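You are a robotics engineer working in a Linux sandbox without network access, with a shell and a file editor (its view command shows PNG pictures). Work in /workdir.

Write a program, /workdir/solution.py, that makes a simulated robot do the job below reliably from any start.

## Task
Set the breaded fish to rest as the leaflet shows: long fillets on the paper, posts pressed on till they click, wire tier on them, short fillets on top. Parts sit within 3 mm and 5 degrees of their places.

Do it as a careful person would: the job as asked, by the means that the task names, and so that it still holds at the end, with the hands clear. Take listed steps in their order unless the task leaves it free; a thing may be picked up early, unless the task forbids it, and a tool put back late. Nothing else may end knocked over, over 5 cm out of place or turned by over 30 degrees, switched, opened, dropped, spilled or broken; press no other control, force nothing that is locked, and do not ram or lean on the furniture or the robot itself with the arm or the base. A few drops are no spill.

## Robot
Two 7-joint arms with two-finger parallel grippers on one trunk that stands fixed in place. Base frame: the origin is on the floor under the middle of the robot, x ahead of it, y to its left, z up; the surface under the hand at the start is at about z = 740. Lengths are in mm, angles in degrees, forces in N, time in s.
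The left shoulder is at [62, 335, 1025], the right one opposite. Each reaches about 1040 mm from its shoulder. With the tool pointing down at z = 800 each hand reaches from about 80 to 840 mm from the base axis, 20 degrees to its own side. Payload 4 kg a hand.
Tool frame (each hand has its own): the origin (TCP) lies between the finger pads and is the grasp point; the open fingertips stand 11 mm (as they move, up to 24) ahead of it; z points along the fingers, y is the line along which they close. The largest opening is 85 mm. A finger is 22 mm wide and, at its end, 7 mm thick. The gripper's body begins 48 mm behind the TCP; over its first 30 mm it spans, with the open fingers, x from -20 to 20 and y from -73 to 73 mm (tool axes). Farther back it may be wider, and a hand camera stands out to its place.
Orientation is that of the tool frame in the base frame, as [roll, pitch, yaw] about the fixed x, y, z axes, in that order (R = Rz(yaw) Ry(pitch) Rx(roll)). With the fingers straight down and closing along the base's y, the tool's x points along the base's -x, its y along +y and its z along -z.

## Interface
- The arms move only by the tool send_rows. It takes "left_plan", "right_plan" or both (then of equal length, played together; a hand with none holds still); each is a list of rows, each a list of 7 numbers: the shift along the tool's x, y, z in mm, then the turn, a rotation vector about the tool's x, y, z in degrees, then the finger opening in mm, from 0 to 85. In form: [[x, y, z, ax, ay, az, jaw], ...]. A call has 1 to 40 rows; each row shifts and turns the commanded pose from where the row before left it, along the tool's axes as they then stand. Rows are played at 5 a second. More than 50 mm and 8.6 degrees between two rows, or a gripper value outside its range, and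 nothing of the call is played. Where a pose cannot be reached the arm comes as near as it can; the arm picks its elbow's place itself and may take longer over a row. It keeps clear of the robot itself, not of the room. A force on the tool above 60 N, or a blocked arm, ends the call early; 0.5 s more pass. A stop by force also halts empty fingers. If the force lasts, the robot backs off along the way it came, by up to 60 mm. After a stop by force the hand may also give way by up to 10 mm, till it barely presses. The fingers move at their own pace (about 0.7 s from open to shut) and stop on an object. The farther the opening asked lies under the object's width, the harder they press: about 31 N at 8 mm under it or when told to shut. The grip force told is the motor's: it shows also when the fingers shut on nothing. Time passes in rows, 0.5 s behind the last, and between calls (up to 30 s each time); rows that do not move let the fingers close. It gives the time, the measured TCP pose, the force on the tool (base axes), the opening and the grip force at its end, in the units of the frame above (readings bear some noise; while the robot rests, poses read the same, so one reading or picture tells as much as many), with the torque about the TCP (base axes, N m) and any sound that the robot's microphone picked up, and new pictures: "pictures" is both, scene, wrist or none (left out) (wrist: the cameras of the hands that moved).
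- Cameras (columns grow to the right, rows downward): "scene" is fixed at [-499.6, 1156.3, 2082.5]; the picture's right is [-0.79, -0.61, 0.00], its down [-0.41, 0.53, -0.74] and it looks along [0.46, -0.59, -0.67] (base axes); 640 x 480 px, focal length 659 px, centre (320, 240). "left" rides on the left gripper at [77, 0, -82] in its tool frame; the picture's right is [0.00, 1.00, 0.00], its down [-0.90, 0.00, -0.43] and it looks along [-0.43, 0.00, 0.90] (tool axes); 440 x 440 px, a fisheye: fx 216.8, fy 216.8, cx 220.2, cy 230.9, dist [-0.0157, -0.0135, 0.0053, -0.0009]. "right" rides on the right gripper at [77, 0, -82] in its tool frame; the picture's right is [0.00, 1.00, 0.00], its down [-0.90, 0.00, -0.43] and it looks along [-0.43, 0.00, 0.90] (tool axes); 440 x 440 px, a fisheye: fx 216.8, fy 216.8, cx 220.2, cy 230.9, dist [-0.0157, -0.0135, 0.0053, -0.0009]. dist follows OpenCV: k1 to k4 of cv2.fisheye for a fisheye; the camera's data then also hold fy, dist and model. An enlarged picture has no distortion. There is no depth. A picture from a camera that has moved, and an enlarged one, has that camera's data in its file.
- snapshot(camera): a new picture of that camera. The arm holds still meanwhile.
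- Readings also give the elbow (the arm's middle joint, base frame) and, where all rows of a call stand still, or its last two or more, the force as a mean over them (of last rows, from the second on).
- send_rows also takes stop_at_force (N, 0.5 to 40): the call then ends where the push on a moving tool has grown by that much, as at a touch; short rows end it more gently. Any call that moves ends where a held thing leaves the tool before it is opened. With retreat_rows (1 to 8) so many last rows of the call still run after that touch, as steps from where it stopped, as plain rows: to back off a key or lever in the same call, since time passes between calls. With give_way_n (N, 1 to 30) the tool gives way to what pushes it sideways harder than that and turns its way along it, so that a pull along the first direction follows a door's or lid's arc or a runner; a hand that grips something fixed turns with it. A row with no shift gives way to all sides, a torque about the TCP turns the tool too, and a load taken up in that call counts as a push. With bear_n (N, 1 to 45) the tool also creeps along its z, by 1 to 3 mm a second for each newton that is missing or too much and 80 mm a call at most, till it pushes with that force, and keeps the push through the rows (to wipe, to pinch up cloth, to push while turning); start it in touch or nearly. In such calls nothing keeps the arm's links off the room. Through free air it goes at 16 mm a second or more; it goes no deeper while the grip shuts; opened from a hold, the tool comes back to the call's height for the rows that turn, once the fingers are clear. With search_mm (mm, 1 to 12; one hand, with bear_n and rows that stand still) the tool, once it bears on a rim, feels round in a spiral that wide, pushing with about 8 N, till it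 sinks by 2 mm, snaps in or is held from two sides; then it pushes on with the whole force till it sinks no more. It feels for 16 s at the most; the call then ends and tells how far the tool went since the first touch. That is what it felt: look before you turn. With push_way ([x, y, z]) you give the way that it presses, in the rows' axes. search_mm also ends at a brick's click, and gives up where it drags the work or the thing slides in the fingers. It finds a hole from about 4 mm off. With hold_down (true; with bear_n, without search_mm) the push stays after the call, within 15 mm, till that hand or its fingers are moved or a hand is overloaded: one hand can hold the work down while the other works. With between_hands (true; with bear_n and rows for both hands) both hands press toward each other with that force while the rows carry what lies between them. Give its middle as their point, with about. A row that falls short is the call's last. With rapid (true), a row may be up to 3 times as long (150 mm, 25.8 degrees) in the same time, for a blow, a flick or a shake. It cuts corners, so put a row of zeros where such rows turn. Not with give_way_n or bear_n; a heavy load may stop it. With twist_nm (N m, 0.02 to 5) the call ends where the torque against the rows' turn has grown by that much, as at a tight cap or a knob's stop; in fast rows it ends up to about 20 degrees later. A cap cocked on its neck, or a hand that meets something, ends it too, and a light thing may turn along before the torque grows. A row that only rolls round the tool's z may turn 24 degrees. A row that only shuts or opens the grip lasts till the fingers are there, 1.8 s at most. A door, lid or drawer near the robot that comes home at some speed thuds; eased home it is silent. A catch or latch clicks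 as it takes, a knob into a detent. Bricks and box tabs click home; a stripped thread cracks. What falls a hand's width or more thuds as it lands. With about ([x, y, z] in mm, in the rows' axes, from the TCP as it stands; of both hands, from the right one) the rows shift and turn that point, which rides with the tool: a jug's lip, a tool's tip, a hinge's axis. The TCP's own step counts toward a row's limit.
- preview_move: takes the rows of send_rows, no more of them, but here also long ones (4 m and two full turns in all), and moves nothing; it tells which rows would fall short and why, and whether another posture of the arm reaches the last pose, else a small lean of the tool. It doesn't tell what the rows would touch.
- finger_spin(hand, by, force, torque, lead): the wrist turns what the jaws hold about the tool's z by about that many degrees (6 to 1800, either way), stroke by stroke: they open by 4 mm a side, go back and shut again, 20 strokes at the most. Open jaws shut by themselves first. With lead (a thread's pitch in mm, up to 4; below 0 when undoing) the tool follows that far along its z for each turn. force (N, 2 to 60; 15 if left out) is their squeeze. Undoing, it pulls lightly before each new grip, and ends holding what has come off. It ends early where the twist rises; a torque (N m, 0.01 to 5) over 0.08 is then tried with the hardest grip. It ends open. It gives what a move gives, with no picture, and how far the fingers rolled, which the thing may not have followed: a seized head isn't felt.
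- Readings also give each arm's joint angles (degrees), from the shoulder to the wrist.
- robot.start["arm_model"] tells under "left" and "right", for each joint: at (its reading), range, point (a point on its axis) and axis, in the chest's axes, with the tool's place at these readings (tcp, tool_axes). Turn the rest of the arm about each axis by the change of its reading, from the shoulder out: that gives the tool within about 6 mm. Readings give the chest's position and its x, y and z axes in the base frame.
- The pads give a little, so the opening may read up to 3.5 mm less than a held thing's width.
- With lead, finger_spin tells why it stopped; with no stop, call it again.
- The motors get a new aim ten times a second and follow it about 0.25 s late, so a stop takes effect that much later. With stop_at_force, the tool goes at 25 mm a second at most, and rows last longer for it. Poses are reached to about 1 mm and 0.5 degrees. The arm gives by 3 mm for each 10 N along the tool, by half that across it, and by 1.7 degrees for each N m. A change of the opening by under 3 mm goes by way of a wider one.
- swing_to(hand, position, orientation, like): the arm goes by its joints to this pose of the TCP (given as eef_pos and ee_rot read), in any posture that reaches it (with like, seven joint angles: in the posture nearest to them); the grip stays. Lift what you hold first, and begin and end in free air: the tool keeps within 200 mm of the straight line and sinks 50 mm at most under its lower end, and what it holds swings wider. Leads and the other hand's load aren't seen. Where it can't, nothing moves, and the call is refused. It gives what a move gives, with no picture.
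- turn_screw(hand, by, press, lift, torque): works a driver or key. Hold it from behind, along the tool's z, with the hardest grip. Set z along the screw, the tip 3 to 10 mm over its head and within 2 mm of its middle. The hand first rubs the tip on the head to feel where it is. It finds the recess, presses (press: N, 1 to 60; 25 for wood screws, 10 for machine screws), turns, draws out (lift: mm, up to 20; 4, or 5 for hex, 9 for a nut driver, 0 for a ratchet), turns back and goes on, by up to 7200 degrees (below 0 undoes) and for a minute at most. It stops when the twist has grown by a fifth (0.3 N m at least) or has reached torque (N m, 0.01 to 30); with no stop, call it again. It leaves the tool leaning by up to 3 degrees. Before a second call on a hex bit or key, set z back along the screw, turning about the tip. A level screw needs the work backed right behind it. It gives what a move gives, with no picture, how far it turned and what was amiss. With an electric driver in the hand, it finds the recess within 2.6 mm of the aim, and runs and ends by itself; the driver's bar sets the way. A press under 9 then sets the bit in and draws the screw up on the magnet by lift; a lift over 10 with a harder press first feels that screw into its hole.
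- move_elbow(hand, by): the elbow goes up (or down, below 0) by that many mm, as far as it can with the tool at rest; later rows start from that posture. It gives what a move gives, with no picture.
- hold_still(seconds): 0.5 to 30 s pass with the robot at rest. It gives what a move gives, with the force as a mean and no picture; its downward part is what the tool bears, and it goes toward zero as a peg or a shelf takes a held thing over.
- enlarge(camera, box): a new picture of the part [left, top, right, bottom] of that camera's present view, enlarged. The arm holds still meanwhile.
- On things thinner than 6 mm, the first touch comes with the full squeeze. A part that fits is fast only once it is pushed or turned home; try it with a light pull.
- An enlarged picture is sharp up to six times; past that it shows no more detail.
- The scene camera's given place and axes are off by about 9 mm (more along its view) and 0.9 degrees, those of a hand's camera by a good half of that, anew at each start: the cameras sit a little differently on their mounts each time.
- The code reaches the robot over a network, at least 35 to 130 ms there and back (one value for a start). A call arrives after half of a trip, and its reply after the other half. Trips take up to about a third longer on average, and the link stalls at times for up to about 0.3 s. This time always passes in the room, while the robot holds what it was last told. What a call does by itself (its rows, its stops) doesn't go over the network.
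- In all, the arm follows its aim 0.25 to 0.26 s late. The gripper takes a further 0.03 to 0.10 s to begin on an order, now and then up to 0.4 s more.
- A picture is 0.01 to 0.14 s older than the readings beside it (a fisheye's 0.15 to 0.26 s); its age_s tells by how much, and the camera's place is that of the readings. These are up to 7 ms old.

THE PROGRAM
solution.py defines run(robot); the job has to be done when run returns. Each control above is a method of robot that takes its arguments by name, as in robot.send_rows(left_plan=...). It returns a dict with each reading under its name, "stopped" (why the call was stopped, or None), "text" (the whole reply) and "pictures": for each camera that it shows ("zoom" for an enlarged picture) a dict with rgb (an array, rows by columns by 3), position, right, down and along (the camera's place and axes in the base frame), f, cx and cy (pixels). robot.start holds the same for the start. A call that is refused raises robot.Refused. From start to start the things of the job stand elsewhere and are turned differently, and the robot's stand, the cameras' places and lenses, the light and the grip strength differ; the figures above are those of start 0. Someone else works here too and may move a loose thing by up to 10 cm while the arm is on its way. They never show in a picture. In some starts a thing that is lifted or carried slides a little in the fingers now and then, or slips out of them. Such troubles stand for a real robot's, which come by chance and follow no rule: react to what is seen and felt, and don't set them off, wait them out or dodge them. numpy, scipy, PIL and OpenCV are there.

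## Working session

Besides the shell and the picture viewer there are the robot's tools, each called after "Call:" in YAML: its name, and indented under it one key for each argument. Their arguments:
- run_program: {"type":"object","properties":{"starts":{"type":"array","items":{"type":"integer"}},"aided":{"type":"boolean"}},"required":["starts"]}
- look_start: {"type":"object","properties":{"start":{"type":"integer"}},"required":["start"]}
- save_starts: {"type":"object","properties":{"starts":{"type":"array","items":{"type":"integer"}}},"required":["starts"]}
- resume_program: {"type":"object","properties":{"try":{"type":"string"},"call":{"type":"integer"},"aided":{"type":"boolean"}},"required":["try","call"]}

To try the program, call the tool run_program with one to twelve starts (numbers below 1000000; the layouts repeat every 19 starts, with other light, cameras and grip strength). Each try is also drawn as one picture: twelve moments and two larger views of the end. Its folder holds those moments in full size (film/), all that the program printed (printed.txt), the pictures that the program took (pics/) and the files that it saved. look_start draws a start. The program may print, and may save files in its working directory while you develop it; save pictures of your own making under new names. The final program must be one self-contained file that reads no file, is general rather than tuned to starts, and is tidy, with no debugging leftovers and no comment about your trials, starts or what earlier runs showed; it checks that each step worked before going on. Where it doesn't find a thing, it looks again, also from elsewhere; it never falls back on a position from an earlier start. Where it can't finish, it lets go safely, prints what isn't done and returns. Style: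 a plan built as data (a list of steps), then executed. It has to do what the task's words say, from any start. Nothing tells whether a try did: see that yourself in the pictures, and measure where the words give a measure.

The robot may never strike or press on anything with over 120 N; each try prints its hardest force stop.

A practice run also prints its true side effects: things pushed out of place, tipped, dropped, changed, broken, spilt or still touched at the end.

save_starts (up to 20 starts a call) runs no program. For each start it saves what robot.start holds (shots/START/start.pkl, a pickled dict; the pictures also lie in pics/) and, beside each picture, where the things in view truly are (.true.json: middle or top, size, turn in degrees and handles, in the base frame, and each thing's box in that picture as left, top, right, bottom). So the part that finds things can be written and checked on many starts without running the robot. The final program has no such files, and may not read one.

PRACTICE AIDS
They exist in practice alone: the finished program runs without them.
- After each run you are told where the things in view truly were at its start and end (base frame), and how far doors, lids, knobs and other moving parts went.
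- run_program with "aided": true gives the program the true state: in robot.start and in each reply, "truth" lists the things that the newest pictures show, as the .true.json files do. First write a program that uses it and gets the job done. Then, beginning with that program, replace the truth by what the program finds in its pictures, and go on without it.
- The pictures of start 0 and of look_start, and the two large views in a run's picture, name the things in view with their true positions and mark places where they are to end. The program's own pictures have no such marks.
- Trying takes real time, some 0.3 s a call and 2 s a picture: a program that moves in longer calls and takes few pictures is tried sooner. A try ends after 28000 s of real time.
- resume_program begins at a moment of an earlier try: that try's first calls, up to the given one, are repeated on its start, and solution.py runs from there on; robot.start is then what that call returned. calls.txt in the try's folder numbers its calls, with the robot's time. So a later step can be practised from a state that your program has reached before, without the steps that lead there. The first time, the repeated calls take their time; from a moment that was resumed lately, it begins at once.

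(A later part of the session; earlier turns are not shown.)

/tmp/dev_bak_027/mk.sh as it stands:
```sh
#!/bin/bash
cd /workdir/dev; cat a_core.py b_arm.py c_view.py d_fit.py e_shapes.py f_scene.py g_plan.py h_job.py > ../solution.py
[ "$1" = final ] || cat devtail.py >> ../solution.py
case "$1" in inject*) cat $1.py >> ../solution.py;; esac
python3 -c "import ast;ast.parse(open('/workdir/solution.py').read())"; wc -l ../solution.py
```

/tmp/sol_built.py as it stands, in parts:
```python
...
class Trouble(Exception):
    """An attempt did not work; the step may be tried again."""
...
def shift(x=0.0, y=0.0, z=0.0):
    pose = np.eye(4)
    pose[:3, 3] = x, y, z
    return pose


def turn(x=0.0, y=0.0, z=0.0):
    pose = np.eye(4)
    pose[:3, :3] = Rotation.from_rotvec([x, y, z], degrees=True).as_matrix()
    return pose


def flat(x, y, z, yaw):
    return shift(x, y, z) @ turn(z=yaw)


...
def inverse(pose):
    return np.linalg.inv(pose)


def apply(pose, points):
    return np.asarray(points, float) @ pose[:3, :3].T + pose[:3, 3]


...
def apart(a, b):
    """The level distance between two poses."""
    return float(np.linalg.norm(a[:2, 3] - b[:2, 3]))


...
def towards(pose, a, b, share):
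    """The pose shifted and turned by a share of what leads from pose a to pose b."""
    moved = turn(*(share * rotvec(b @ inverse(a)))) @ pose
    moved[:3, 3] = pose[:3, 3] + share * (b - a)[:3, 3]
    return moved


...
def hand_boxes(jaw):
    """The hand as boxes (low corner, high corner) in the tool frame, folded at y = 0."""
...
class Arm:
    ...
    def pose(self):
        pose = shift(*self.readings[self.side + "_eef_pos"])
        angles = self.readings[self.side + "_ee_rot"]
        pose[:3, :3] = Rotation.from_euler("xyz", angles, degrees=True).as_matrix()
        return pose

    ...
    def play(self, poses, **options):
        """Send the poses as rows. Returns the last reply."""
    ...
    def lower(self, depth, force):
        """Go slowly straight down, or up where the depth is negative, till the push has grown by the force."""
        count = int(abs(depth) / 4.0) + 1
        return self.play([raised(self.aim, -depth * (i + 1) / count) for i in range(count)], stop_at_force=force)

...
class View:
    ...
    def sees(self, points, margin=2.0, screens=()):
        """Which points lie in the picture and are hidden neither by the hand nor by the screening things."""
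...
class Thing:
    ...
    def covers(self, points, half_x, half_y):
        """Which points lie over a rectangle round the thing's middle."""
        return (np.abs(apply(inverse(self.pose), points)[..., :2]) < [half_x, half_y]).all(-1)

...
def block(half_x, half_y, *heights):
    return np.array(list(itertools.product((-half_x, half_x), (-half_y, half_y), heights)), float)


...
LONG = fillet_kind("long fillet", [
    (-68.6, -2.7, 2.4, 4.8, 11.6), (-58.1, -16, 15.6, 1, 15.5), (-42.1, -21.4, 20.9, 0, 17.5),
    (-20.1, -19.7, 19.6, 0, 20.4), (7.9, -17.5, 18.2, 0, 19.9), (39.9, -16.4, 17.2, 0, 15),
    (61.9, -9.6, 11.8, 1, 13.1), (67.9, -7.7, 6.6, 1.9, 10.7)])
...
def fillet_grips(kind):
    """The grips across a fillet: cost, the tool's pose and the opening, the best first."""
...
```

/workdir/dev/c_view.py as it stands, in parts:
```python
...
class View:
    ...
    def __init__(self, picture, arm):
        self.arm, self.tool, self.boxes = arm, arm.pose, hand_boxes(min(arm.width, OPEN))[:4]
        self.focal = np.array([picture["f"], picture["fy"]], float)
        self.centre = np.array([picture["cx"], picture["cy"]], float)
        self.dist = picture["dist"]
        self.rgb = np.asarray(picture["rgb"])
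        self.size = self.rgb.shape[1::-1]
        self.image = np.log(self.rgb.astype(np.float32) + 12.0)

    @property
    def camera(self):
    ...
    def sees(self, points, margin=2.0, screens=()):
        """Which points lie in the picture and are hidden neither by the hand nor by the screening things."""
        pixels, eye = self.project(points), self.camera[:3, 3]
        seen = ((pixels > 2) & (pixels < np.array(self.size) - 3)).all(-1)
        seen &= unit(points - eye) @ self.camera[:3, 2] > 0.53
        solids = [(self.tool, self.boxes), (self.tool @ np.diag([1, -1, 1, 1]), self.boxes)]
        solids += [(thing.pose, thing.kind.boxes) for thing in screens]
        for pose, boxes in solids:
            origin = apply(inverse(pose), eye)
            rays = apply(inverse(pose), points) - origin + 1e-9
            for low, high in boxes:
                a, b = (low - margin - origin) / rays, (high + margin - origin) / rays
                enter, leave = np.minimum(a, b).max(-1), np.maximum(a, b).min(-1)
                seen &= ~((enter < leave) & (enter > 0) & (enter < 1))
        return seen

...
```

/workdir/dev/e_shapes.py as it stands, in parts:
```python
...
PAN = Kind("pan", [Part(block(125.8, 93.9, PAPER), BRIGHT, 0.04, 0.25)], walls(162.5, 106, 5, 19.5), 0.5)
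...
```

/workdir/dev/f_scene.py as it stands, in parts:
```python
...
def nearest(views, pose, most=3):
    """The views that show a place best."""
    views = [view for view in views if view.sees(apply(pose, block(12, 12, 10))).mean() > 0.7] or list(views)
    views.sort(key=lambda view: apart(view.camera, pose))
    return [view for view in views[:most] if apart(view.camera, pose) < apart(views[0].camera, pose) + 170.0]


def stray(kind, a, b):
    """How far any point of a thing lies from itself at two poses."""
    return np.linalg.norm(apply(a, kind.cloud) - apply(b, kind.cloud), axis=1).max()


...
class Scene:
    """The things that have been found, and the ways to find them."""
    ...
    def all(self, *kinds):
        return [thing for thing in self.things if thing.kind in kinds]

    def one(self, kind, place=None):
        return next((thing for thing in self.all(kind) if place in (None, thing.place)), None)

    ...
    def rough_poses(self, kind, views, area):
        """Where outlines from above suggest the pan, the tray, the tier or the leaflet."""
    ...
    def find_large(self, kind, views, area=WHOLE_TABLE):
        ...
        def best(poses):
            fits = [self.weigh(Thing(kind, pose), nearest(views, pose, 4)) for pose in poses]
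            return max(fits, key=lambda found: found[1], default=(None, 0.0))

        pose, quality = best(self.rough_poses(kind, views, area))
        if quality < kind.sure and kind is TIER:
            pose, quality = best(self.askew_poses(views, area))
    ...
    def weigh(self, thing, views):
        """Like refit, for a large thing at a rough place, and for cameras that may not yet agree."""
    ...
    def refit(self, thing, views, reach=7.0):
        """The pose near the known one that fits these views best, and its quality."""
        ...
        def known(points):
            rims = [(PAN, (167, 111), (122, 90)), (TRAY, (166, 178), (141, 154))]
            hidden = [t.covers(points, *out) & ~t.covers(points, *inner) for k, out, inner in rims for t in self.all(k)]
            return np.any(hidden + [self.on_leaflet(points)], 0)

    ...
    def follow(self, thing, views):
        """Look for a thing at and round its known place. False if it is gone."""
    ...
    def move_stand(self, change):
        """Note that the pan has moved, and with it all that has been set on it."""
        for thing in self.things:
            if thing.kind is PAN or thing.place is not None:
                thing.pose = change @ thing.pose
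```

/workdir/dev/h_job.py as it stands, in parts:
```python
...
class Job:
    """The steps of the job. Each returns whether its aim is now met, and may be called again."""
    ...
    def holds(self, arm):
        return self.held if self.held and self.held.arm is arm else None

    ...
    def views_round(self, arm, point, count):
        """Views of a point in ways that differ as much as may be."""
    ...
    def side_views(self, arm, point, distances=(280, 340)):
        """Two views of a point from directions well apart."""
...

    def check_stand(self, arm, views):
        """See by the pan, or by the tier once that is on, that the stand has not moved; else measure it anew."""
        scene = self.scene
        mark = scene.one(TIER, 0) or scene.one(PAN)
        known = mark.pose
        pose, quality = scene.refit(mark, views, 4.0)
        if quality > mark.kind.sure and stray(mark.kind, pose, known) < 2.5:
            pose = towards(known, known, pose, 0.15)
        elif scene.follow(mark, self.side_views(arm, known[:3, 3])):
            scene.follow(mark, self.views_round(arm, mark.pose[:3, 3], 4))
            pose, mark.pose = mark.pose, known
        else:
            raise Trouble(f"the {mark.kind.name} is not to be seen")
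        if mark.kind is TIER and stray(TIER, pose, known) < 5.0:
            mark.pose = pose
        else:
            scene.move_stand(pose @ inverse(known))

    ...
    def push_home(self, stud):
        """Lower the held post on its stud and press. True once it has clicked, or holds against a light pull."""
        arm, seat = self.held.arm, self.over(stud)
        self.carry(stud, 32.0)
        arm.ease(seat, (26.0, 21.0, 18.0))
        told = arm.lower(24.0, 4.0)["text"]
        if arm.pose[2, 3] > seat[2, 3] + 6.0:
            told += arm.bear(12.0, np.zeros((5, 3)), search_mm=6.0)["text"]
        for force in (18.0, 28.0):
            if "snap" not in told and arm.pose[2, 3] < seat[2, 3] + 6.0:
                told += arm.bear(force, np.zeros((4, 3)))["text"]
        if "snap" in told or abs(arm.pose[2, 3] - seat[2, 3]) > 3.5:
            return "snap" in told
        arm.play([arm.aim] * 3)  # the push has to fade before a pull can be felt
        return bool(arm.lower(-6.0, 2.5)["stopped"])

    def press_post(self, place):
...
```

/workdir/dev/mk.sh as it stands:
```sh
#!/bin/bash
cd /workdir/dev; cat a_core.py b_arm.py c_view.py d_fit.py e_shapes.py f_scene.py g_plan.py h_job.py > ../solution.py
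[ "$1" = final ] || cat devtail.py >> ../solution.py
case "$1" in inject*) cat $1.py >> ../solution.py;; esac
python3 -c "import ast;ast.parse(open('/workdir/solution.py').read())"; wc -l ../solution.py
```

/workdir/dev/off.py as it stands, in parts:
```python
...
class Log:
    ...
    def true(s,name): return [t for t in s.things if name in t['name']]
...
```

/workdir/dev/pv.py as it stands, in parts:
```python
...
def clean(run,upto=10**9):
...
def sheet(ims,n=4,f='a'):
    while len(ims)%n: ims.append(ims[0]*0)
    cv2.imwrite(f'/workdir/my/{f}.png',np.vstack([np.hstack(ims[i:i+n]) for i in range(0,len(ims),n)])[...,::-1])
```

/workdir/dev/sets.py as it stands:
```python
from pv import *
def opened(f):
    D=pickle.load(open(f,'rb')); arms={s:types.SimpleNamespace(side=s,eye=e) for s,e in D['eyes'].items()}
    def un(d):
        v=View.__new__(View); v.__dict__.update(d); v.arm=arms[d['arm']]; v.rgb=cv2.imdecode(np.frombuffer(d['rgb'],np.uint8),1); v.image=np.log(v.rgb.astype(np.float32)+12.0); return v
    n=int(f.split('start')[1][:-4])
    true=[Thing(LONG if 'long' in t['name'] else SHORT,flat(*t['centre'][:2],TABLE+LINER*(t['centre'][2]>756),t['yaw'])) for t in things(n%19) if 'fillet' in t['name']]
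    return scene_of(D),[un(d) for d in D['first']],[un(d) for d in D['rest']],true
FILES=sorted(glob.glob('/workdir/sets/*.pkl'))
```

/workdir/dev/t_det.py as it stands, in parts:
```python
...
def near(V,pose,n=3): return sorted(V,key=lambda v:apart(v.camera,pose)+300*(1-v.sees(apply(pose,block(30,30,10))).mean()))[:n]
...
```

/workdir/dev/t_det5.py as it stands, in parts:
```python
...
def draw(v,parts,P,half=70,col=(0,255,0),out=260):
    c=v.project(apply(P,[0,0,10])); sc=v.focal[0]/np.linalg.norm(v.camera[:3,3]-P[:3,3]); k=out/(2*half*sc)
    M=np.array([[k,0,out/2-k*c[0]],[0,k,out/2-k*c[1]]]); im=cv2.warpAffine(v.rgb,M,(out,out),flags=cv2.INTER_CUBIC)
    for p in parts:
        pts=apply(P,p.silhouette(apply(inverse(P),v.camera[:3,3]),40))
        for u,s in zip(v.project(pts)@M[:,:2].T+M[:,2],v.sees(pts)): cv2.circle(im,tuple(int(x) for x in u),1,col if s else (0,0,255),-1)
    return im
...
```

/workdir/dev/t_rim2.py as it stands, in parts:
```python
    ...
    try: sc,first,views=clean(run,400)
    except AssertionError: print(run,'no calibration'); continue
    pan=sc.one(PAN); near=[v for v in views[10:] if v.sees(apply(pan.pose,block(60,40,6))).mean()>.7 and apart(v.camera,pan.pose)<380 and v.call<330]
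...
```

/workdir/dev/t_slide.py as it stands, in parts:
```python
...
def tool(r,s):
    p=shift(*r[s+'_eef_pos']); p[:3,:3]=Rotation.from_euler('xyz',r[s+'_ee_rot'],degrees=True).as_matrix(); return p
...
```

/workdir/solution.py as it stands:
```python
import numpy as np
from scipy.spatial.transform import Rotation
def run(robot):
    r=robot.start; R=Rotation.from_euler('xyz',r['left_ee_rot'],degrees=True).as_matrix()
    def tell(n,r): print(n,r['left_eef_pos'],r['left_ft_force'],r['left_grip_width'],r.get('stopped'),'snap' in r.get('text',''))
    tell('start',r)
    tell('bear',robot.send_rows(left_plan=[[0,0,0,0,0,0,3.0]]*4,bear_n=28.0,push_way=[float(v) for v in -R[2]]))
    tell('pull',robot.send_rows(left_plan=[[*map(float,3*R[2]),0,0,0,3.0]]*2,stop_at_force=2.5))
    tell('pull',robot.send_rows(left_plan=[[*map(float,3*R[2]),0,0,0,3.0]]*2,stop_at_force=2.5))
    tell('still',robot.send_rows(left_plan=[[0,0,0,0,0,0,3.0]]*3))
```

```bash
cd /workdir/dev; python3 - <<'E'
def sub(f,old,new):
    s=open(f).read(); assert s.count(old)==1,(f,old,s.count(old)); open(f,'w').write(s.replace(old,new))
sub('h_job.py','''        arm.play([arm.aim] * 3)  # the push has to fade before a pull can be felt
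        return bool(arm.lower(-6.0, 2.5)["stopped"])
''','''        return all(arm.lower(-6.0, 2.5)["stopped"] for _ in range(2))  # the first pull only takes off the push
''')
E
./mk.sh final; awk 'length>120' ../solution.py
cat > t_rim3.py <<'E'
from pv import *
for run in sys.argv[1:]:
    try: sc,first,views=clean(run,330)
    except Exception as e: print(run,'no calibration',repr(e)); continue
    pan=sc.one(PAN); true=pan.pose.copy(); near=[v for v in views[10:] if v.sees(apply(pan.pose,block(60,40,6))).mean()>.7 and apart(v.camera,pan.pose)<380]
    q1=np.array([[sc.refit(Thing(PAN,true@shift(d)),[v],4.)[1] for d in (0,29,-29)] for v in near])
    out=[]
    for a,b in list(zip(near,near[1:]))[12::4]:
        pan.pose=true.copy(); ok=sc.follow(pan,[a,b]); out.append(round(stray(PAN,pan.pose,true),1) if ok else -1)
    print(run,true[:2,3].round(),'single: true pass %.2f alias pass %.2f'%((q1[:,0]>.5).mean(),(q1[:,1:]>.5).mean()),'pairs',*out)
E
export OMP_NUM_THREADS=1 OPENBLAS_NUM_THREADS=1
(timeout 500 python3 -u t_rim3.py 028_start306 028_start305 028_start307 028_start309 028_start310 027_start293 027_start295 025_start262 025_start263 025_start264 025_start265 027_start298 027_start299 > /tmp/r1.txt 2>&1 &
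timeout 500 python3 -u t_rim3.py 028_start311 028_start312 028_start313 028_start314 028_start315 027_start297 027_start300 025_start266 025_start267 025_start268 025_start269 027_start301 027_start302 > /tmp/r2.txt 2>&1; wait); cat /tmp/r1.txt /tmp/r2.txt
cat > /tmp/v5.py <<'E'
import sys; sys.path.insert(0,'/workdir/dev')
from pv import *
sc,first,views=clean('028_start306',330); by={v.call:v for v in views}; pan=sc.one(PAN)
for cs in ((192,194),(202,205,213,215)):
    vs=[by[c] for c in cs]
    print([(p[:2,3].round(1),round(q,2)) for p,q in (sc.weigh(Thing(PAN,flat(515,y,740,-90)),vs) for y in (55,84,26))], sc.follow(pan,vs), pan.pose[:2,3])
E
python3 /tmp/v5.py
```

```text
1853 ../solution.py
028_start306 [514.  55.] single: true pass 0.80 alias pass 0.17 pairs 0.2 0.4 0.2 -1 -1 -1 0.7 0.8
028_start305 [615. 155.] single: true pass 0.97 alias pass 0.19 pairs 0.4 0.5 0.3 0.4 0.6 0.4
028_start307 [563.  61.] single: true pass 0.97 alias pass 0.19 pairs 0.3 1.4 0.3 1.1 0.4 0.4 0.9
028_start309 [429. 109.] single: true pass 1.00 alias pass 0.22 pairs 0.3 0.6 0.8 1.8 0.8 0.9 -1
028_start310 [515. 156.] single: true pass 1.00 alias pass 0.19 pairs 0.3 0.7 0.8 0.7 0.7 0.8
027_start293 [643. 151.] single: true pass 0.98 alias pass 0.16 pairs 0.2 0.5 0.3 0.4 1.5 1.9 1.8 0.2 0.9
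027_start295 [635.   0.] single: true pass 1.00 alias pass 0.17 pairs 0.2 0.5 1.3 562.2 1.0 1.4 -1
025_start262 [594. 154.] single: true pass 1.00 alias pass 0.11 pairs 0.2 -1 0.3 0.7 6.8 2.0 1.2 0.2 70.7
025_start263 [457.  99.] single: true pass 0.93 alias pass 0.09 pairs 0.1 0.8 0.3 1.0 217.3 0.3 0.4 0.3
025_start264 [565.  53.] single: true pass 1.00 alias pass 0.11 pairs 0.1 2.1 0.6 0.7 0.7 0.8 0.6
025_start265 [560. 101.] single: true pass 1.00 alias pass 0.12 pairs 0.1 0.2 0.3 0.2 0.8 0.8 1.2
027_start298 [459. 139.] single: true pass 0.98 alias pass 0.26 pairs 0.2 1.6 1.8 1.7 1.6 1.6 0.7 0.4 0.8
027_start299 [563. 126.] single: true pass 1.00 alias pass 0.30 pairs 0.4 3.0 0.6 1.9 2.0 1.8 204.2 1.7 0.3
028_start311 [598.  60.] single: true pass 1.00 alias pass 0.21 pairs 0.4 1.6 1.7 1.5 1.6 1.6 1.5 1.6 0.3
028_start312 [642. 150.] single: true pass 0.95 alias pass 0.20 pairs 0.1 0.4 1.8 1.4 0.9 0.4 0.3 0.4
028_start313 [591. 115.] single: true pass 1.00 alias pass 0.17 pairs 0.5 0.8 0.5 0.4 0.7 0.4 0.5
028_start314 [635.  -1.] single: true pass 1.00 alias pass 0.15 pairs 0.5 1.0 0.6 0.6 1.3 0.8 0.3
028_start315 [565.   4.] single: true pass 0.98 alias pass 0.07 pairs 0.2 341.3 1.0 0.6 0.4 0.8 1.2 1.4 0.7
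027_start297 [469.  71.] single: true pass 0.95 alias pass 0.04 pairs 0.4 0.9 0.7 0.9 1.6 0.8 0.3
027_start300 [594. 154.] single: true pass 1.00 alias pass 0.25 pairs 0.2 0.4 1.3 1.5 1.0 0.6 0.3
025_start266 [465.  54.] single: true pass 1.00 alias pass 0.22 pairs 0.1 0.4 0.4 0.9 0.8 1.0 0.9 0.2
025_start267 [614. 155.] single: true pass 1.00 alias pass 0.05 pairs 0.3 0.2 0.4 0.3 0.7 1.2 0.3
025_start268 [515.  56.] single: true pass 1.00 alias pass 0.10 pairs 0.3 0.5 0.2 1.4 0.8 1.6 1.5 1.4
025_start269 [563.  60.] single: true pass 1.00 alias pass 0.20 pairs 0.2 0.5 0.2 0.9 1.6 0.9 1.1
027_start301 [458. 100.] single: true pass 0.93 alias pass 0.16 pairs 0.4 0.6 39.3 1.9 1.4 1.1 0.4 0.2
027_start302 [565.  53.] single: true pass 1.00 alias pass 0.21 pairs 0.2 0.4 0.4 0.3 1.3 1.3 1.5 0.8
[(array([513.7,  55.4]), np.float64(0.25)), (array([513.6,  84.7]), np.float64(0.18)), (array([513.7,  25.8]), np.float64(-0.13))] False [514.21  54.79]
[(array([513.9,  55.3]), np.float64(0.36)), (array([513.8,  84.5]), np.float64(-0.07)), (array([514. ,  23.9]), np.float64(0.19))] False [514.21  54.79]
```

```bash
cd /workdir/dev; cat > /tmp/v5.py <<'E'
import sys; sys.path.insert(0,'/workdir/dev')
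from pv import *
sc,first,views=clean('028_start306',330); by={v.call:v for v in views}; pan=sc.one(PAN)
sheet([draw(by[c],[],1) for c in (185,192,194,202,213,215)],3)
E
python3 /tmp/v5.py
```

```text
(no output)
```

View /workdir/my/a.png

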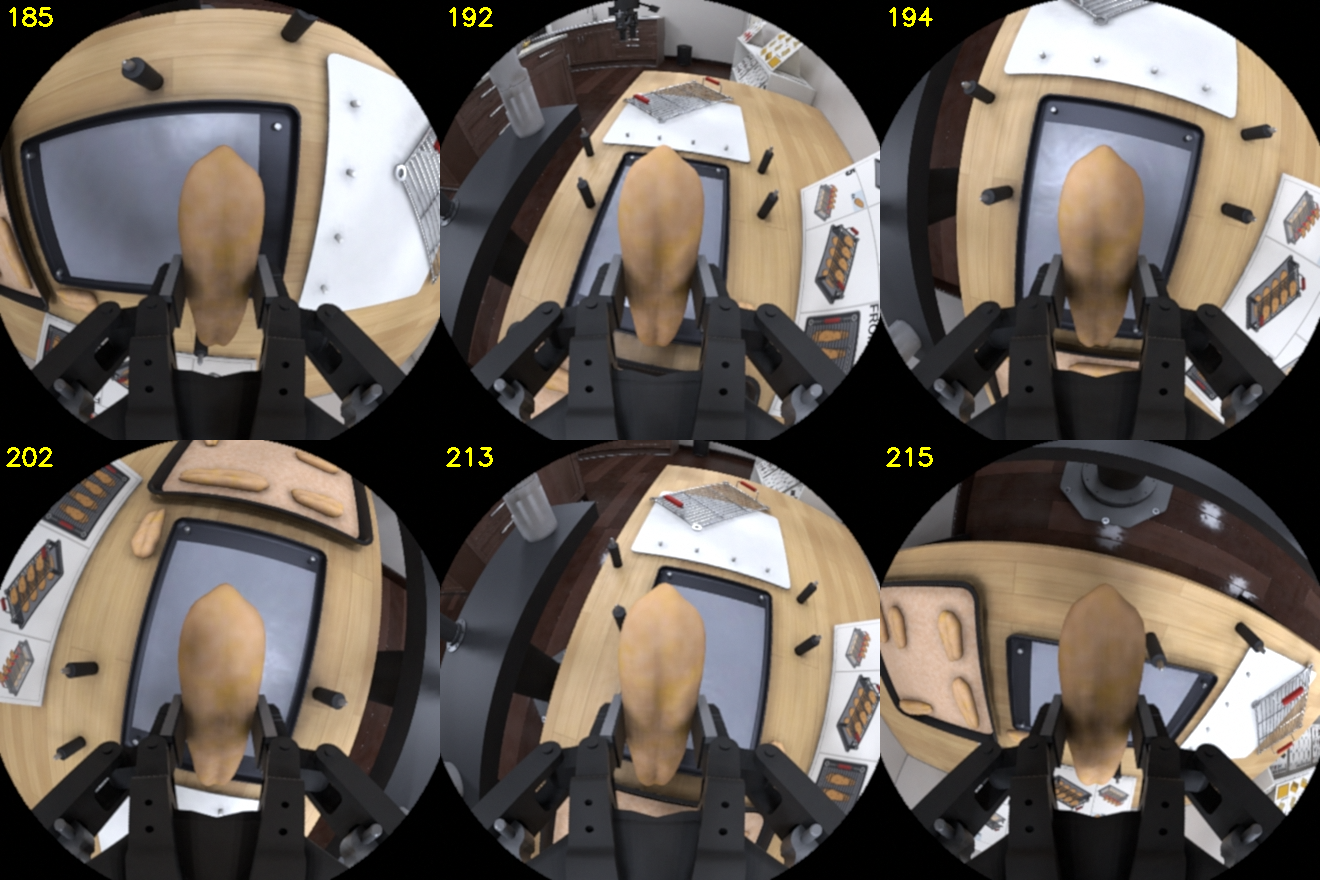

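```bash
cd /workdir/dev; python3 - <<'E'
def sub(f,old,new):
    s=open(f).read(); assert s.count(old)==1,(f,old,s.count(old)); open(f,'w').write(s.replace(old,new))
sub('c_view.py','''        self.image = np.log(self.rgb.astype(np.float32) + 12.0)
''','''        self.image = np.log(self.rgb.astype(np.float32) + 12.0)
        self.screens = []  # what the hand holds, where the view is used to look past it
''')
sub('c_view.py','''for thing in screens]''','''for thing in (*screens, *self.screens)]''')
sub('f_scene.py','''            fits = [self.weigh(Thing(kind, pose), nearest(views, pose, 4)) for pose in poses]
            return max(fits, key=lambda found: found[1], default=(None, 0.0))

        pose, quality = best(self.rough_poses(kind, views, area))
''','''            fits = [self.weigh(Thing(kind, pose), nearest(views, pose, 4) if views[4:] else views) for pose in poses]
            return max(fits, key=lambda found: found[1], default=(None, 0.0))

        pose, quality = best(self.rough_poses(kind, views, area) + [thing.pose for thing in self.all(kind)])
''')
sub('h_job.py','''        pose, quality = scene.refit(mark, views, 4.0)
        if quality > mark.kind.sure and stray(mark.kind, pose, known) < 2.5:
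            pose = towards(known, known, pose, 0.15)
        elif scene.follow(mark, self.side_views(arm, known[:3, 3])):
            scene.follow(mark, self.views_round(arm, mark.pose[:3, 3], 4))
            pose, mark.pose = mark.pose, known
        else:
            raise Trouble(f"the {mark.kind.name} is not to be seen")
''','''        pose, quality = scene.refit(mark, self.past_load(views), 4.0)
        if quality > mark.kind.sure and stray(mark.kind, pose, known) < 2.5:
            pose = towards(known, known, pose, 0.15)
        else:
            pose = self.measure(mark, arm)
''')
sub('h_job.py','''    def check_stand(self, arm, views):''','''    def past_load(self, views):
        """The views, now without the part of them that the hand's load covers."""
        for view in views:
            if self.holds(view.arm):
                view.screens = [Thing(self.held.thing.kind, view.tool @ self.held.load)]
        return views

    def measure(self, mark, arm):
        """The pose of the pan or the tier, by views from all round it."""
        seen = replace(mark)
        scene = Scene(seen if thing is mark else thing for thing in self.scene.things)
        for _ in range(3):
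            aim = seen.pose
            if not scene.follow(seen, self.past_load(self.views_round(arm, aim[:3, 3], 4))):
                break
            if apart(seen.pose, aim) < 15.0:
                return seen.pose
        raise Trouble(f"the {mark.kind.name} is not to be seen")

    def check_stand(self, arm, views):''')
sub('sets.py',"v.arm=arms[d['arm']];","v.screens=[]; v.arm=arms[d['arm']];")
E
./mk.sh final; awk 'length>120' ../solution.py; cat off.py | head -40
cat > /tmp/v5.py <<'E'
import sys; sys.path.insert(0,'/workdir/dev')
from pv import *
sc,first,views=clean('028_start306',330); by={v.call:v for v in views}; pan=sc.one(PAN); true=pan.pose.copy()
v=by[185]; v.boxes=hand_boxes(38)[:4]
best=max((sc.refit(Thing(LONG,v.tool@inverse(g)),[v],8) for _,g,_ in fillet_grips(LONG)[:2]),key=lambda f:f[1]); load=inverse(v.tool)@best[0]; print('load q',best[1])
for c in (185,192,194,202,205,213,215):
    v=by[c]; v.boxes=hand_boxes(38)[:4]; p,q=sc.refit(pan,[v],4.); v.screens=[Thing(LONG,v.tool@load)]; p2,q2=sc.refit(pan,[v],4.)
    print(c,'unmasked %.2f %.1f masked %.2f %.1f'%(q,stray(PAN,p,true),q2,stray(PAN,p2,true)))
for cs in ((192,194),(202,205,213,215)):
    vs=[by[c] for c in cs]
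    print([(p[:2,3].round(1),round(q,2)) for p,q in (sc.weigh(Thing(PAN,flat(515,y,740,-90)),vs) for y in (55,84,26))])
    for d in (0,60):
        pan.pose=shift(d,d)@true; print(sc.follow(pan,vs), pan.pose[:2,3])
E
python3 /tmp/v5.py
```

```text
1870 ../solution.py
"""offline harness"""
import pickle,glob,sys,types,numpy as np,cv2
sys.path.insert(0,'/workdir/dev')
from mont import mont
def build(*mods):
    m=types.ModuleType('sol'); sys.modules['sol']=m
    src=''.join(open(f'/workdir/dev/{x}.py').read() for x in mods)
    open('/tmp/sol_built.py','w').write(src)
    exec(compile(src,'/tmp/sol_built.py','exec'),m.__dict__); return m
def unpack(p): return {**p,'rgb':cv2.imdecode(np.frombuffer(p['rgb'],np.uint8),1)}
class Log:
    def __init__(s,S,run):
        s.name=run.split('/')[-1]; s.L=pickle.load(open(f'/workdir/runs/{s.name}/log.pkl','rb'))
        st=dict(s.L[0][2]); st['pictures']={c:unpack(p) for c,p in st['pictures'].items()}
        s.robot=types.SimpleNamespace(start=st); rd=dict(st)
        s.arms={k:S.Arm(s.robot,k,rd) for k in ('left','right')}
        s.views=[]; s.truth={}
        s.n=int(s.name.split('start')[1])
        for i,(n,k,r,tag) in enumerate(s.L[1:]):
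            rd.update({a:b for a,b in r.items() if a!='pictures'})
            for c,p in r['pictures'].items():
                side=k.get('camera',c)
                if side=='scene' or c=='zoom': continue
                v=S.View(unpack(p),s.arms[side]); v.tag=tag; v.truth=r.get('truth'); v.call=i+1; v.zoom=c=='zoom'; s.views.append(v)
        from truth import things
        s.things=things(s.n%19)
    def tagged(s,tag,side=None): return [v for v in s.views if v.tag==tag and side in (None,v.arm.side)]
    def true(s,name): return [t for t in s.things if name in t['name']]
def logs(S,pat='00[78]*'):
    for f in sorted(glob.glob(f'/workdir/runs/{pat}/log.pkl')):
        if '008_start20' in f or '008_start29' in f: continue
        yield Log(S,f.split('/')[-2])
def calibrated(g):
    C=pickle.load(open('/workdir/dev/mounts.pkl','rb'))
    for s,a in g.arms.items(): a.eye=a.eye@C[g.name,s]
    return g
load q 0.7319934012589938
185 unmasked 0.84 3.0 masked 0.86 2.9
192 unmasked 0.44 0.8 masked -0.18 5.5
194 unmasked 0.56 1.1 masked 0.75 1.1
202 unmasked 0.57 1.1 masked 0.79 1.1
205 unmasked 0.78 0.7 masked 0.78 0.7
213 unmasked 0.16 1.1 masked 0.78 1.2
215 unmasked 0.00 0.0 masked 0.00 0.0
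[(array([513.7,  55.6]), np.float64(0.75)), (array([513.6,  84.4]), np.float64(0.49)), (array([513.7,  47.2]), np.float64(0.54))]
True [513.67  55.56]
True [513.69  55.56]
[(array([513.9,  55.3]), np.float64(0.79)), (array([513.8,  84.4]), np.float64(0.5)), (array([514. ,  23.7]), np.float64(0.5))]
True [513.9   55.34]
True [513.9   55.34]
```

```bash
cd /workdir/dev; cat inject2.py | head -30; cat > inject5.py <<'E'


_show, _count = Job.show, {}
def _bad_show(self, spot):
    kind = self.held.thing.kind
    n = _count[kind] = _count.get(kind, 0) + 1
    if n in (1, 3):
        rng = np.random.default_rng(int(self.held.arm.pose[0, 3] * 10))
        a = rng.uniform(0, 6.28); d = rng.choice([8.0, 29.0, 60.0])
        pan = self.scene.one(PAN).pose
        off = shift(29.0 * np.sign(np.cos(a))) if d == 29.0 else shift(d * np.cos(a), d * np.sin(a)) @ turn(z=rng.uniform(-4, 4))
        self.scene.move_stand(pan @ off @ inverse(pan))
        try:
            _show(self, spot)
        finally:
            print("TEST", kind.name, n, d, "left", round(stray(PAN, pan, self.scene.one(PAN).pose), 1))
    else:
        _show(self, spot)
Job.show = _bad_show
E
./mk.sh inject5; cat devtail.py | head -70
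```

```text
# ======== development only: lets the tier swing on purpose
_mind=Job.mind_tier
def _swing(self):
    arm=self.held.arm
    if not hasattr(self,'rng'):
        self.rng=np.random.default_rng(int(abs(arm.robot.start['left_eef_pos'][0]*977+arm.robot.start['right_eef_pos'][1]*131+arm.robot.start['pictures']['left']['f']*1e4)))
        self.nrow=0; a=int(self.rng.integers(3,19)); self.when=[a]+([a+int(self.rng.integers(4,25))] if self.rng.random()<.4 else [])
    self.nrow+=1
    if self.nrow in self.when:
        print('SWING at',(arm.pose@self.held.load)[:3,3].round(),'call',len(arm.robot.log))
        arm.jaw=10.0; arm.play([arm.aim]*4); arm.jaw=0.0; arm.play([arm.aim]*3); print('  width',arm.width)
    return _mind(self)
Job.mind_tier=_swing
1954 ../solution.py


# ======== development only
import pickle as _pickle, time as _time, traceback as _tb
class Recorder:
    def __init__(self, robot):
        self._r=robot; self.start=robot.start; self.Refused=robot.Refused; self.log=[('start',{},self._pack(robot.start),'')]; self.tag=''; self.notes=[]
    def _pack(self,r):
        r=dict(r)
        r['pictures']={c:{**p,'rgb':cv2.imencode('.png',np.ascontiguousarray(p['rgb']))[1].tobytes()} for c,p in (r.get('pictures') or {}).items()}
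        return r
    def __getattr__(self,n):
        f=getattr(self._r,n)
        def g(**k):
            r=f(**k); self.log.append((n,k,self._pack(r),self.tag)); return r
        return g
    def save(self): _pickle.dump(self.log,open('log.pkl','wb')); _pickle.dump(self.notes,open('notes.pkl','wb'))
_run=run
def run(robot):
    robot=Recorder(robot)
    def simple(x):
        if isinstance(x,Thing): return ('Thing',x.kind.name,x.pose.copy(),x.place)
        if isinstance(x,Move): return ('Move',x.arm.side,x.grip,x.jaw,x.spot,x.cost,x.final)
        if isinstance(x,Kind): return x.name
        if isinstance(x,Arm): return x.side
        if isinstance(x,View): return ('View',x.call)
        if isinstance(x,(list,tuple)): return [simple(y) for y in x]
        return x
    v0=View.__init__
    def v1(self,*a): v0(self,*a); self.call=len(robot.log)-1
    View.__init__=v1
    jobs=[]
    def spy(cls,name,state=False):
        f=getattr(cls,name)
        def g(self,*a,**k):
            if cls is Job and not jobs: jobs.append(self)
            before=simple(a); c0=len(robot.log)-1; out='raised'; t0=_time.process_time()
            if state: robot.tag=name
            try:
                r=f(self,*a,**k); out=simple(r); return r
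            except Exception as e:
                out='raised '+repr(e); raise
            finally:
                j=jobs[0] if jobs else None
                robot.notes.append(dict(name=name,calls=(c0,len(robot.log)-1),args=before,out=out,cpu=_time.process_time()-t0,
                    things=simple(j.scene.things) if j else None,held=j and j.held and (j.held.arm.side,j.held.thing.kind.name,j.held.load.copy()),mounts=j and {a.side:a.eye.copy() for a in j.arms}))
        setattr(cls,name,g); return f,g
    for st in PLAN:
        n=st.action.__name__
        if n!='g' and getattr(Job,n).__name__!='g': spy(Job,n,True)
        if n!='g': st.action=getattr(Job,n)
    for n in ('choose','take','see_load','let_go','check_stand','views_round','watch','drag','recover','approach','push_home','side_views','uncover','put_back'):
        if hasattr(Job,n): spy(Job,n)
    for n in ('find_large','admit','take_stock'): spy(Scene,n)
    f0=fit; fits=[]
    def f1(parts,pose,views,*a,**k):
        r=f0(parts,pose,views,*a,**k); fits.append((len(robot.log)-1,[v.call for v in views],r[0],r[1])); return r
    globals()['fit']=f1; robot.notes.append(dict(name='fits',calls=(0,0),args=[],out=fits,cpu=0,things=None,held=None,mounts=None))
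    c0=calibrate
    def c1(arm,views,pan):
        r=c0(arm,views,pan); robot.notes.append(dict(name='calibrate',calls=(len(robot.log)-1,)*2,args=[arm.side,len(views)],out=r,cpu=0,things=None,held=None,mounts=None)); return r
    globals()['calibrate']=c1
    try: _run(robot)
    except Exception: _tb.print_exc(file=__import__('sys').stdout)
    finally: robot.save(); print('calls',len(robot.log),'pics',sum(len(x[2]['pictures']) for x in robot.log),'t',robot.log[-1][2]['time'],'cpu',round(_time.process_time()))
```

Call:
run_program:
  starts: [306,295,298,300,262,263]

```text
start 306: the program ran to its end; ended at 1394 s after 738 calls; force stops 0; side effects: none; picture: runs/033_start306/film.png
truly, at the start (base frame, mm): lined resting pan middle [515.0, 55.0, 750.0], turned -90.0 degrees; upper wire tier middle [486.0, 516.0, 769.0], turned 49.0 degrees; long breaded fillet middle [576.0, -198.0, 762.0], turned -87.0 degrees; long breaded fillet middle [568.0, -266.0, 762.0], turned 88.0 degrees; long breaded fillet middle [455.0, -487.0, 750.0], turned 75.0 degrees; long breaded fillet middle [642.0, -376.0, 762.0], turned 16.0 degrees; short breaded fillet middle [429.0, -198.0, 762.0], turned -87.0 degrees; short breaded fillet middle [656.0, -82.0, 750.0], turned -177.0 degrees; short breaded fillet middle [429.0, -334.0, 762.0], turned -92.0 degrees; short breaded fillet middle [421.0, -402.0, 762.0], turned 93.0 degrees; rack post middle [695.0, 238.0, 776.0], turned -159.0 degrees; rack post middle [684.0, 121.0, 776.0], turned 80.0 degrees; rack post middle [384.0, 84.0, 776.0], turned -14.0 degrees; rack post middle [327.0, 214.0, 776.0], turned -168.0 degrees; black dredging tray middle [510.0, -300.0, 756.0], turned -90.0 degrees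; resting stand leaflet middle [848.0, -14.0, 873.0], turned -100.0 degrees
truly, at the end (base frame, mm): lined resting pan middle [515.0, 55.0, 750.0], turned -90.0 degrees; upper wire tier middle [515.0, 56.0, 824.0], turned 90.0 degrees; long breaded fillet middle [516.0, 85.0, 757.0], turned -90.0 degrees; long breaded fillet middle [514.0, 146.0, 757.0], turned -90.0 degrees; long breaded fillet middle [515.0, -35.0, 757.0], turned -90.0 degrees; long breaded fillet middle [514.0, 25.0, 757.0], turned -90.0 degrees; short breaded fillet middle [515.0, 145.0, 819.0], turned -90.0 degrees; short breaded fillet middle [516.0, -35.0, 819.0], turned -90.0 degrees; short breaded fillet middle [514.0, 25.0, 819.0], turned -89.0 degrees; short breaded fillet middle [515.0, 86.0, 819.0], turned -89.0 degrees; rack post middle [598.0, 195.0, 783.0], turned -159.0 degrees; rack post middle [598.0, -85.0, 783.0], turned 65.0 degrees; rack post middle [432.0, -85.0, 783.0], turned -21.0 degrees; rack post middle [432.0, 195.0, 783.0], turned 177.0 degrees; black dredging tray middle [510.0, -300.0, 756.0], turned -90.0 degrees; white drying board middle [505.0, 390.0, 750.0], turned -90.0 degrees
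TEST long fillet 1 8.0 left 0.3
TEST long fillet 3 8.0 left 0.6
TEST short fillet 1 60.0 left 0.5
TEST post 1 29.0 left 0.2
TEST post 3 8.0 left 0.4
TEST short fillet 3 8.0 left 0.2
lay short fillet 4 on the tier: a short fillet is not where it was
The fish is set to rest.
calls 739 pics 189 t 1394.4 cpu 92

start 295: the program ran to its end; ended at 1345 s after 709 calls; force stops 0; side effects: none; picture: runs/033_start295/film.png
truly, at the start (base frame, mm): lined resting pan middle [635.0, -1.0, 750.0], turned -94.0 degrees; upper wire tier middle [759.0, 378.0, 769.0], turned 172.0 degrees; long breaded fillet middle [676.0, -248.0, 762.0], turned -87.0 degrees; long breaded fillet middle [668.0, -316.0, 762.0], turned 88.0 degrees; long breaded fillet middle [676.0, -384.0, 762.0], turned -92.0 degrees; long breaded fillet middle [668.0, -452.0, 762.0], turned 93.0 degrees; short breaded fillet middle [462.0, -149.0, 750.0], turned 172.0 degrees; short breaded fillet middle [495.0, -301.0, 762.0], turned -50.0 degrees; short breaded fillet middle [529.0, -384.0, 762.0], turned -92.0 degrees; short breaded fillet middle [565.0, -548.0, 750.0], turned -79.0 degrees; rack post middle [545.0, 313.0, 784.0], turned -142.0 degrees; rack post middle [446.0, 142.0, 776.0], turned 9.0 degrees; rack post middle [809.0, 9.0, 776.0], turned 45.0 degrees; rack post middle [662.0, 214.0, 784.0], turned 161.0 degrees; black dredging tray middle [610.0, -350.0, 756.0], turned -90.0 degrees
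truly, at the end (base frame, mm): lined resting pan middle [635.0, -1.0, 750.0], turned -93.0 degrees; upper wire tier middle [635.0, 0.0, 824.0], turned 86.0 degrees; long breaded fillet middle [637.0, 29.0, 757.0], turned -93.0 degrees; long breaded fillet middle [633.0, -31.0, 757.0], turned -93.0 degrees; long breaded fillet middle [630.0, -90.0, 757.0], turned -93.0 degrees; long breaded fillet middle [640.0, 89.0, 757.0], turned -93.0 degrees; short breaded fillet middle [641.0, 90.0, 819.0], turned -94.0 degrees; short breaded fillet middle [637.0, 29.0, 819.0], turned -94.0 degrees; short breaded fillet middle [529.0, -384.0, 762.0], turned -92.0 degrees; short breaded fillet middle [694.0, -558.0, 750.0], turned -78.0 degrees; rack post middle [544.0, -135.0, 783.0], turned 170.0 degrees; rack post middle [561.0, 144.0, 783.0], turned 6.0 degrees; rack post middle [710.0, -145.0, 783.0], turned 70.0 degrees; rack post middle [727.0, 134.0, 783.0], turned 158.0 degrees; black dredging tray middle [610.0, -350.0, 756.0], turned -90.0 degrees; white drying board middle [630.0, 343.0, 750.0], turned -88.0 degrees
TEST long fillet 1 8.0 left 1.0
TEST long fillet 3 8.0 left 0.2
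TEST post 1 60.0 left 1.0
TEST post 3 29.0 left 0.6
TEST short fillet 1 60.0 left 62.7
lay short fillet 1 on the tier: the left arm fell short of its goal
TEST short fillet 3 60.0 left 2.0
Not done: lay short fillet 3 on the tier, and the 3 steps after it.
calls 710 pics 163 t 1344.5 cpu 52

start 298: the program ran to its end; ended at 1302 s after 655 calls; force stops 0; side effects: none; picture: runs/033_start298/film.png
truly, at the start (base frame, mm): lined resting pan middle [459.0, 139.0, 750.0], turned -180.0 degrees; upper wire tier middle [577.0, 554.0, 769.0], turned 146.0 degrees; long breaded fillet middle [576.0, -148.0, 762.0], turned -87.0 degrees; long breaded fillet middle [615.0, -36.0, 750.0], turned -100.0 degrees; long breaded fillet middle [576.0, -284.0, 762.0], turned -92.0 degrees; long breaded fillet middle [568.0, -352.0, 762.0], turned 93.0 degrees; short breaded fillet middle [429.0, -148.0, 762.0], turned -87.0 degrees; short breaded fillet middle [421.0, -216.0, 762.0], turned 88.0 degrees; short breaded fillet middle [429.0, -284.0, 762.0], turned -92.0 degrees; short breaded fillet middle [410.0, -359.0, 762.0], turned -125.0 degrees; rack post middle [535.0, 287.0, 776.0], turned -126.0 degrees; rack post middle [663.0, 225.0, 776.0], turned -175.0 degrees; rack post middle [377.0, 358.0, 784.0], turned 1.0 degrees; rack post middle [655.0, 286.0, 776.0], turned -53.0 degrees; black dredging tray middle [510.0, -250.0, 756.0], turned -90.0 degrees
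truly, at the end (base frame, mm): lined resting pan middle [459.0, 139.0, 750.0], turned -180.0 degrees; upper wire tier middle [460.0, 139.0, 824.0], turned -180.0 degrees; long breaded fillet middle [369.0, 139.0, 757.0], turned -180.0 degrees; long breaded fillet middle [549.0, 140.0, 757.0], turned -180.0 degrees; long breaded fillet middle [430.0, 139.0, 757.0], turned -180.0 degrees; long breaded fillet middle [489.0, 140.0, 757.0], turned -180.0 degrees; short breaded fillet middle [549.0, 140.0, 819.0], turned -180.0 degrees; short breaded fillet middle [488.0, 140.0, 819.0], turned -180.0 degrees; short breaded fillet middle [428.0, 140.0, 819.0], turned 180.0 degrees; rack post middle [319.0, 222.0, 783.0], turned -141.0 degrees; rack post middle [599.0, 57.0, 783.0], turned 170.0 degrees; rack post middle [319.0, 56.0, 783.0], turned -43.0 degrees; rack post middle [599.0, 223.0, 783.0], turned -52.0 degrees; white drying board middle [526.0, 459.0, 750.0], turned -89.0 degrees; black dredging tray middle [510.0, -250.0, 756.0], turned -90.0 degrees
TEST long fillet 1 8.0 left 0.6
TEST long fillet 3 29.0 left 0.3
TEST post 1 29.0 left 0.8
TEST post 3 8.0 left 0.3
set the wire tier on the posts: the right arm fell short of its goal
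TEST short fillet 1 8.0 left 1.1
TEST short fillet 3 29.0 left 0.6
The fish is set to rest.
calls 656 pics 145 t 1301.8 cpu 50

start 300: the program ran to its end; ended at 1127 s after 591 calls; force stops 0; side effects: none; picture: runs/033_start300/film.png
truly, at the start (base frame, mm): lined resting pan middle [594.0, 155.0, 750.0], turned -88.0 degrees; upper wire tier middle [621.0, 577.0, 769.0], turned 153.0 degrees; long breaded fillet middle [626.0, -98.0, 762.0], turned -87.0 degrees; long breaded fillet middle [641.0, -166.0, 762.0], turned -83.0 degrees; long breaded fillet middle [592.0, -399.0, 750.0], turned 91.0 degrees; long breaded fillet middle [638.0, -299.0, 762.0], turned -94.0 degrees; short breaded fillet middle [422.0, -104.0, 762.0], turned 5.0 degrees; short breaded fillet middle [392.0, 44.0, 750.0], turned 62.0 degrees; short breaded fillet middle [473.0, -216.0, 762.0], turned -61.0 degrees; short breaded fillet middle [449.0, -392.0, 750.0], turned 127.0 degrees; rack post middle [368.0, 417.0, 776.0], turned 121.0 degrees; rack post middle [739.0, 319.0, 776.0], turned 171.0 degrees; rack post middle [407.0, 273.0, 776.0], turned 94.0 degrees; rack post middle [380.0, 346.0, 776.0], turned -42.0 degrees; black dredging tray middle [560.0, -200.0, 756.0], turned -90.0 degrees
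truly, at the end (base frame, mm): lined resting pan middle [594.0, 155.0, 750.0], turned -88.0 degrees; upper wire tier middle [595.0, 154.0, 824.0], turned 93.0 degrees; long breaded fillet middle [591.0, 245.0, 757.0], turned -87.0 degrees; long breaded fillet middle [597.0, 125.0, 757.0], turned -87.0 degrees; long breaded fillet middle [598.0, 65.0, 757.0], turned -88.0 degrees; long breaded fillet middle [593.0, 185.0, 757.0], turned -87.0 degrees; short breaded fillet middle [563.0, -100.0, 762.0], turned 6.0 degrees; short breaded fillet middle [729.0, 118.0, 750.0], turned 174.0 degrees; short breaded fillet middle [473.0, -216.0, 762.0], turned -61.0 degrees; short breaded fillet middle [443.0, -413.0, 750.0], turned 127.0 degrees; rack post middle [517.0, 11.0, 783.0], turned 63.0 degrees; rack post middle [671.0, 298.0, 783.0], turned 174.0 degrees; rack post middle [505.0, 291.0, 783.0], turned 96.0 degrees; rack post middle [683.0, 18.0, 783.0], turned -70.0 degrees; white drying board middle [567.0, 504.0, 750.0], turned -93.0 degrees; black dredging tray middle [560.0, -200.0, 756.0], turned -90.0 degrees
TEST long fillet 1 60.0 left 0.7
TEST long fillet 3 29.0 left 1.0
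TEST post 1 8.0 left 0.8
TEST post 3 8.0 left 0.3
TEST short fillet 1 60.0 left 3.5
Not done: lay short fillet 1 on the tier, and the 5 steps after it.
calls 592 pics 147 t 1127.1 cpu 54

start 262: the program ran to its end; ended at 1363 s after 711 calls; force stops 0; side effects: none; picture: runs/033_start262/film.png
truly, at the start (base frame, mm): lined resting pan middle [594.0, 155.0, 750.0], turned -88.0 degrees; upper wire tier middle [621.0, 577.0, 769.0], turned 153.0 degrees; long breaded fillet middle [626.0, -98.0, 762.0], turned -87.0 degrees; long breaded fillet middle [641.0, -166.0, 762.0], turned -83.0 degrees; long breaded fillet middle [592.0, -399.0, 750.0], turned 91.0 degrees; long breaded fillet middle [638.0, -299.0, 762.0], turned -94.0 degrees; short breaded fillet middle [422.0, -104.0, 762.0], turned 5.0 degrees; short breaded fillet middle [392.0, 44.0, 750.0], turned 62.0 degrees; short breaded fillet middle [473.0, -216.0, 762.0], turned -61.0 degrees; short breaded fillet middle [449.0, -392.0, 750.0], turned 127.0 degrees; rack post middle [368.0, 417.0, 776.0], turned 121.0 degrees; rack post middle [739.0, 319.0, 776.0], turned 171.0 degrees; rack post middle [407.0, 273.0, 776.0], turned 94.0 degrees; rack post middle [380.0, 346.0, 776.0], turned -42.0 degrees; black dredging tray middle [560.0, -200.0, 756.0], turned -90.0 degrees; white drying board middle [567.0, 504.0, 750.0], turned -93.0 degrees
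truly, at the end (base frame, mm): lined resting pan middle [594.0, 155.0, 750.0], turned -88.0 degrees; upper wire tier middle [595.0, 156.0, 824.0], turned 93.0 degrees; long breaded fillet middle [590.0, 245.0, 757.0], turned -88.0 degrees; long breaded fillet middle [594.0, 126.0, 757.0], turned -88.0 degrees; long breaded fillet middle [598.0, 66.0, 757.0], turned -88.0 degrees; long breaded fillet middle [592.0, 185.0, 757.0], turned -87.0 degrees; short breaded fillet middle [657.0, -98.0, 762.0], turned 7.0 degrees; short breaded fillet middle [591.0, 246.0, 819.0], turned -88.0 degrees; short breaded fillet middle [473.0, -216.0, 762.0], turned -61.0 degrees; short breaded fillet middle [594.0, 186.0, 819.0], turned -88.0 degrees; rack post middle [517.0, 11.0, 783.0], turned 78.0 degrees; rack post middle [671.0, 298.0, 783.0], turned 168.0 degrees; rack post middle [505.0, 291.0, 783.0], turned 96.0 degrees; rack post middle [683.0, 18.0, 783.0], turned -24.0 degrees; white drying board middle [567.0, 504.0, 750.0], turned -93.0 degrees; black dredging tray middle [560.0, -200.0, 756.0], turned -90.0 degrees
TEST long fillet 1 60.0 left 0.4
TEST long fillet 3 8.0 left 1.0
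TEST post 1 29.0 left 0.4
TEST post 3 29.0 left 0.4
TEST short fillet 1 8.0 left 0.5
lay short fillet 2 on the tier: a short fillet slipped out of the fingers
TEST short fillet 3 60.0 left 1.8
Not done: lay short fillet 3 on the tier, and the 3 steps after it.
calls 712 pics 174 t 1363.1 cpu 59

start 263: the program ran to its end; ended at 1160 s after 622 calls; force stops 0; side effects: none; picture: runs/033_start263/film.png
truly, at the start (base frame, mm): lined resting pan middle [457.0, 100.0, 750.0], turned -179.0 degrees; upper wire tier middle [543.0, 565.0, 769.0], turned -12.0 degrees; long breaded fillet middle [534.0, -98.0, 762.0], turned -88.0 degrees; long breaded fillet middle [526.0, -166.0, 762.0], turned 87.0 degrees; long breaded fillet middle [533.0, -234.0, 762.0], turned -93.0 degrees; long breaded fillet middle [524.0, -302.0, 762.0], turned 92.0 degrees; short breaded fillet middle [399.0, -72.0, 762.0], turned -94.0 degrees; short breaded fillet middle [372.0, -141.0, 762.0], turned -87.0 degrees; short breaded fillet middle [386.0, -233.0, 762.0], turned -93.0 degrees; short breaded fillet middle [377.0, -301.0, 762.0], turned 92.0 degrees; rack post middle [520.0, 253.0, 776.0], turned -76.0 degrees; rack post middle [551.0, 298.0, 776.0], turned -104.0 degrees; rack post middle [469.0, 252.0, 776.0], turned -157.0 degrees; rack post middle [646.0, 244.0, 776.0], turned -5.0 degrees; resting stand leaflet middle [794.0, 114.0, 873.0], turned -86.0 degrees; black dredging tray middle [467.0, -200.0, 756.0], turned -91.0 degrees
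truly, at the end (base frame, mm): lined resting pan middle [457.0, 100.0, 750.0], turned -179.0 degrees; upper wire tier middle [457.0, 99.0, 824.0], turned 2.0 degrees; long breaded fillet middle [548.0, 103.0, 757.0], turned -179.0 degrees; long breaded fillet middle [427.0, 99.0, 757.0], turned -179.0 degrees; long breaded fillet middle [488.0, 101.0, 757.0], turned -179.0 degrees; long breaded fillet middle [368.0, 98.0, 757.0], turned -179.0 degrees; short breaded fillet middle [410.0, -90.0, 762.0], turned -94.0 degrees; short breaded fillet middle [526.0, -175.0, 762.0], turned -87.0 degrees; short breaded fillet middle [547.0, 102.0, 819.0], turned -178.0 degrees; short breaded fillet middle [399.0, -301.0, 762.0], turned 92.0 degrees; rack post middle [595.0, 186.0, 783.0], turned -72.0 degrees; rack post middle [316.0, 180.0, 783.0], turned -133.0 degrees; rack post middle [319.0, 14.0, 783.0], turned 159.0 degrees; rack post middle [599.0, 20.0, 783.0], turned -4.0 degrees; white drying board middle [454.0, 507.0, 750.0], turned -84.0 degrees; black dredging tray middle [467.0, -200.0, 756.0], turned -91.0 degrees
TEST long fillet 1 29.0 left 0.2
TEST long fillet 3 8.0 left 0.2
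TEST post 1 29.0 left 0.2
TEST post 3 29.0 left 0.2
TEST short fillet 1 60.0 left 2.6
Not done: lay short fillet 2 on the tier, and the 4 steps after it.
calls 623 pics 152 t 1159.5 cpu 50
```

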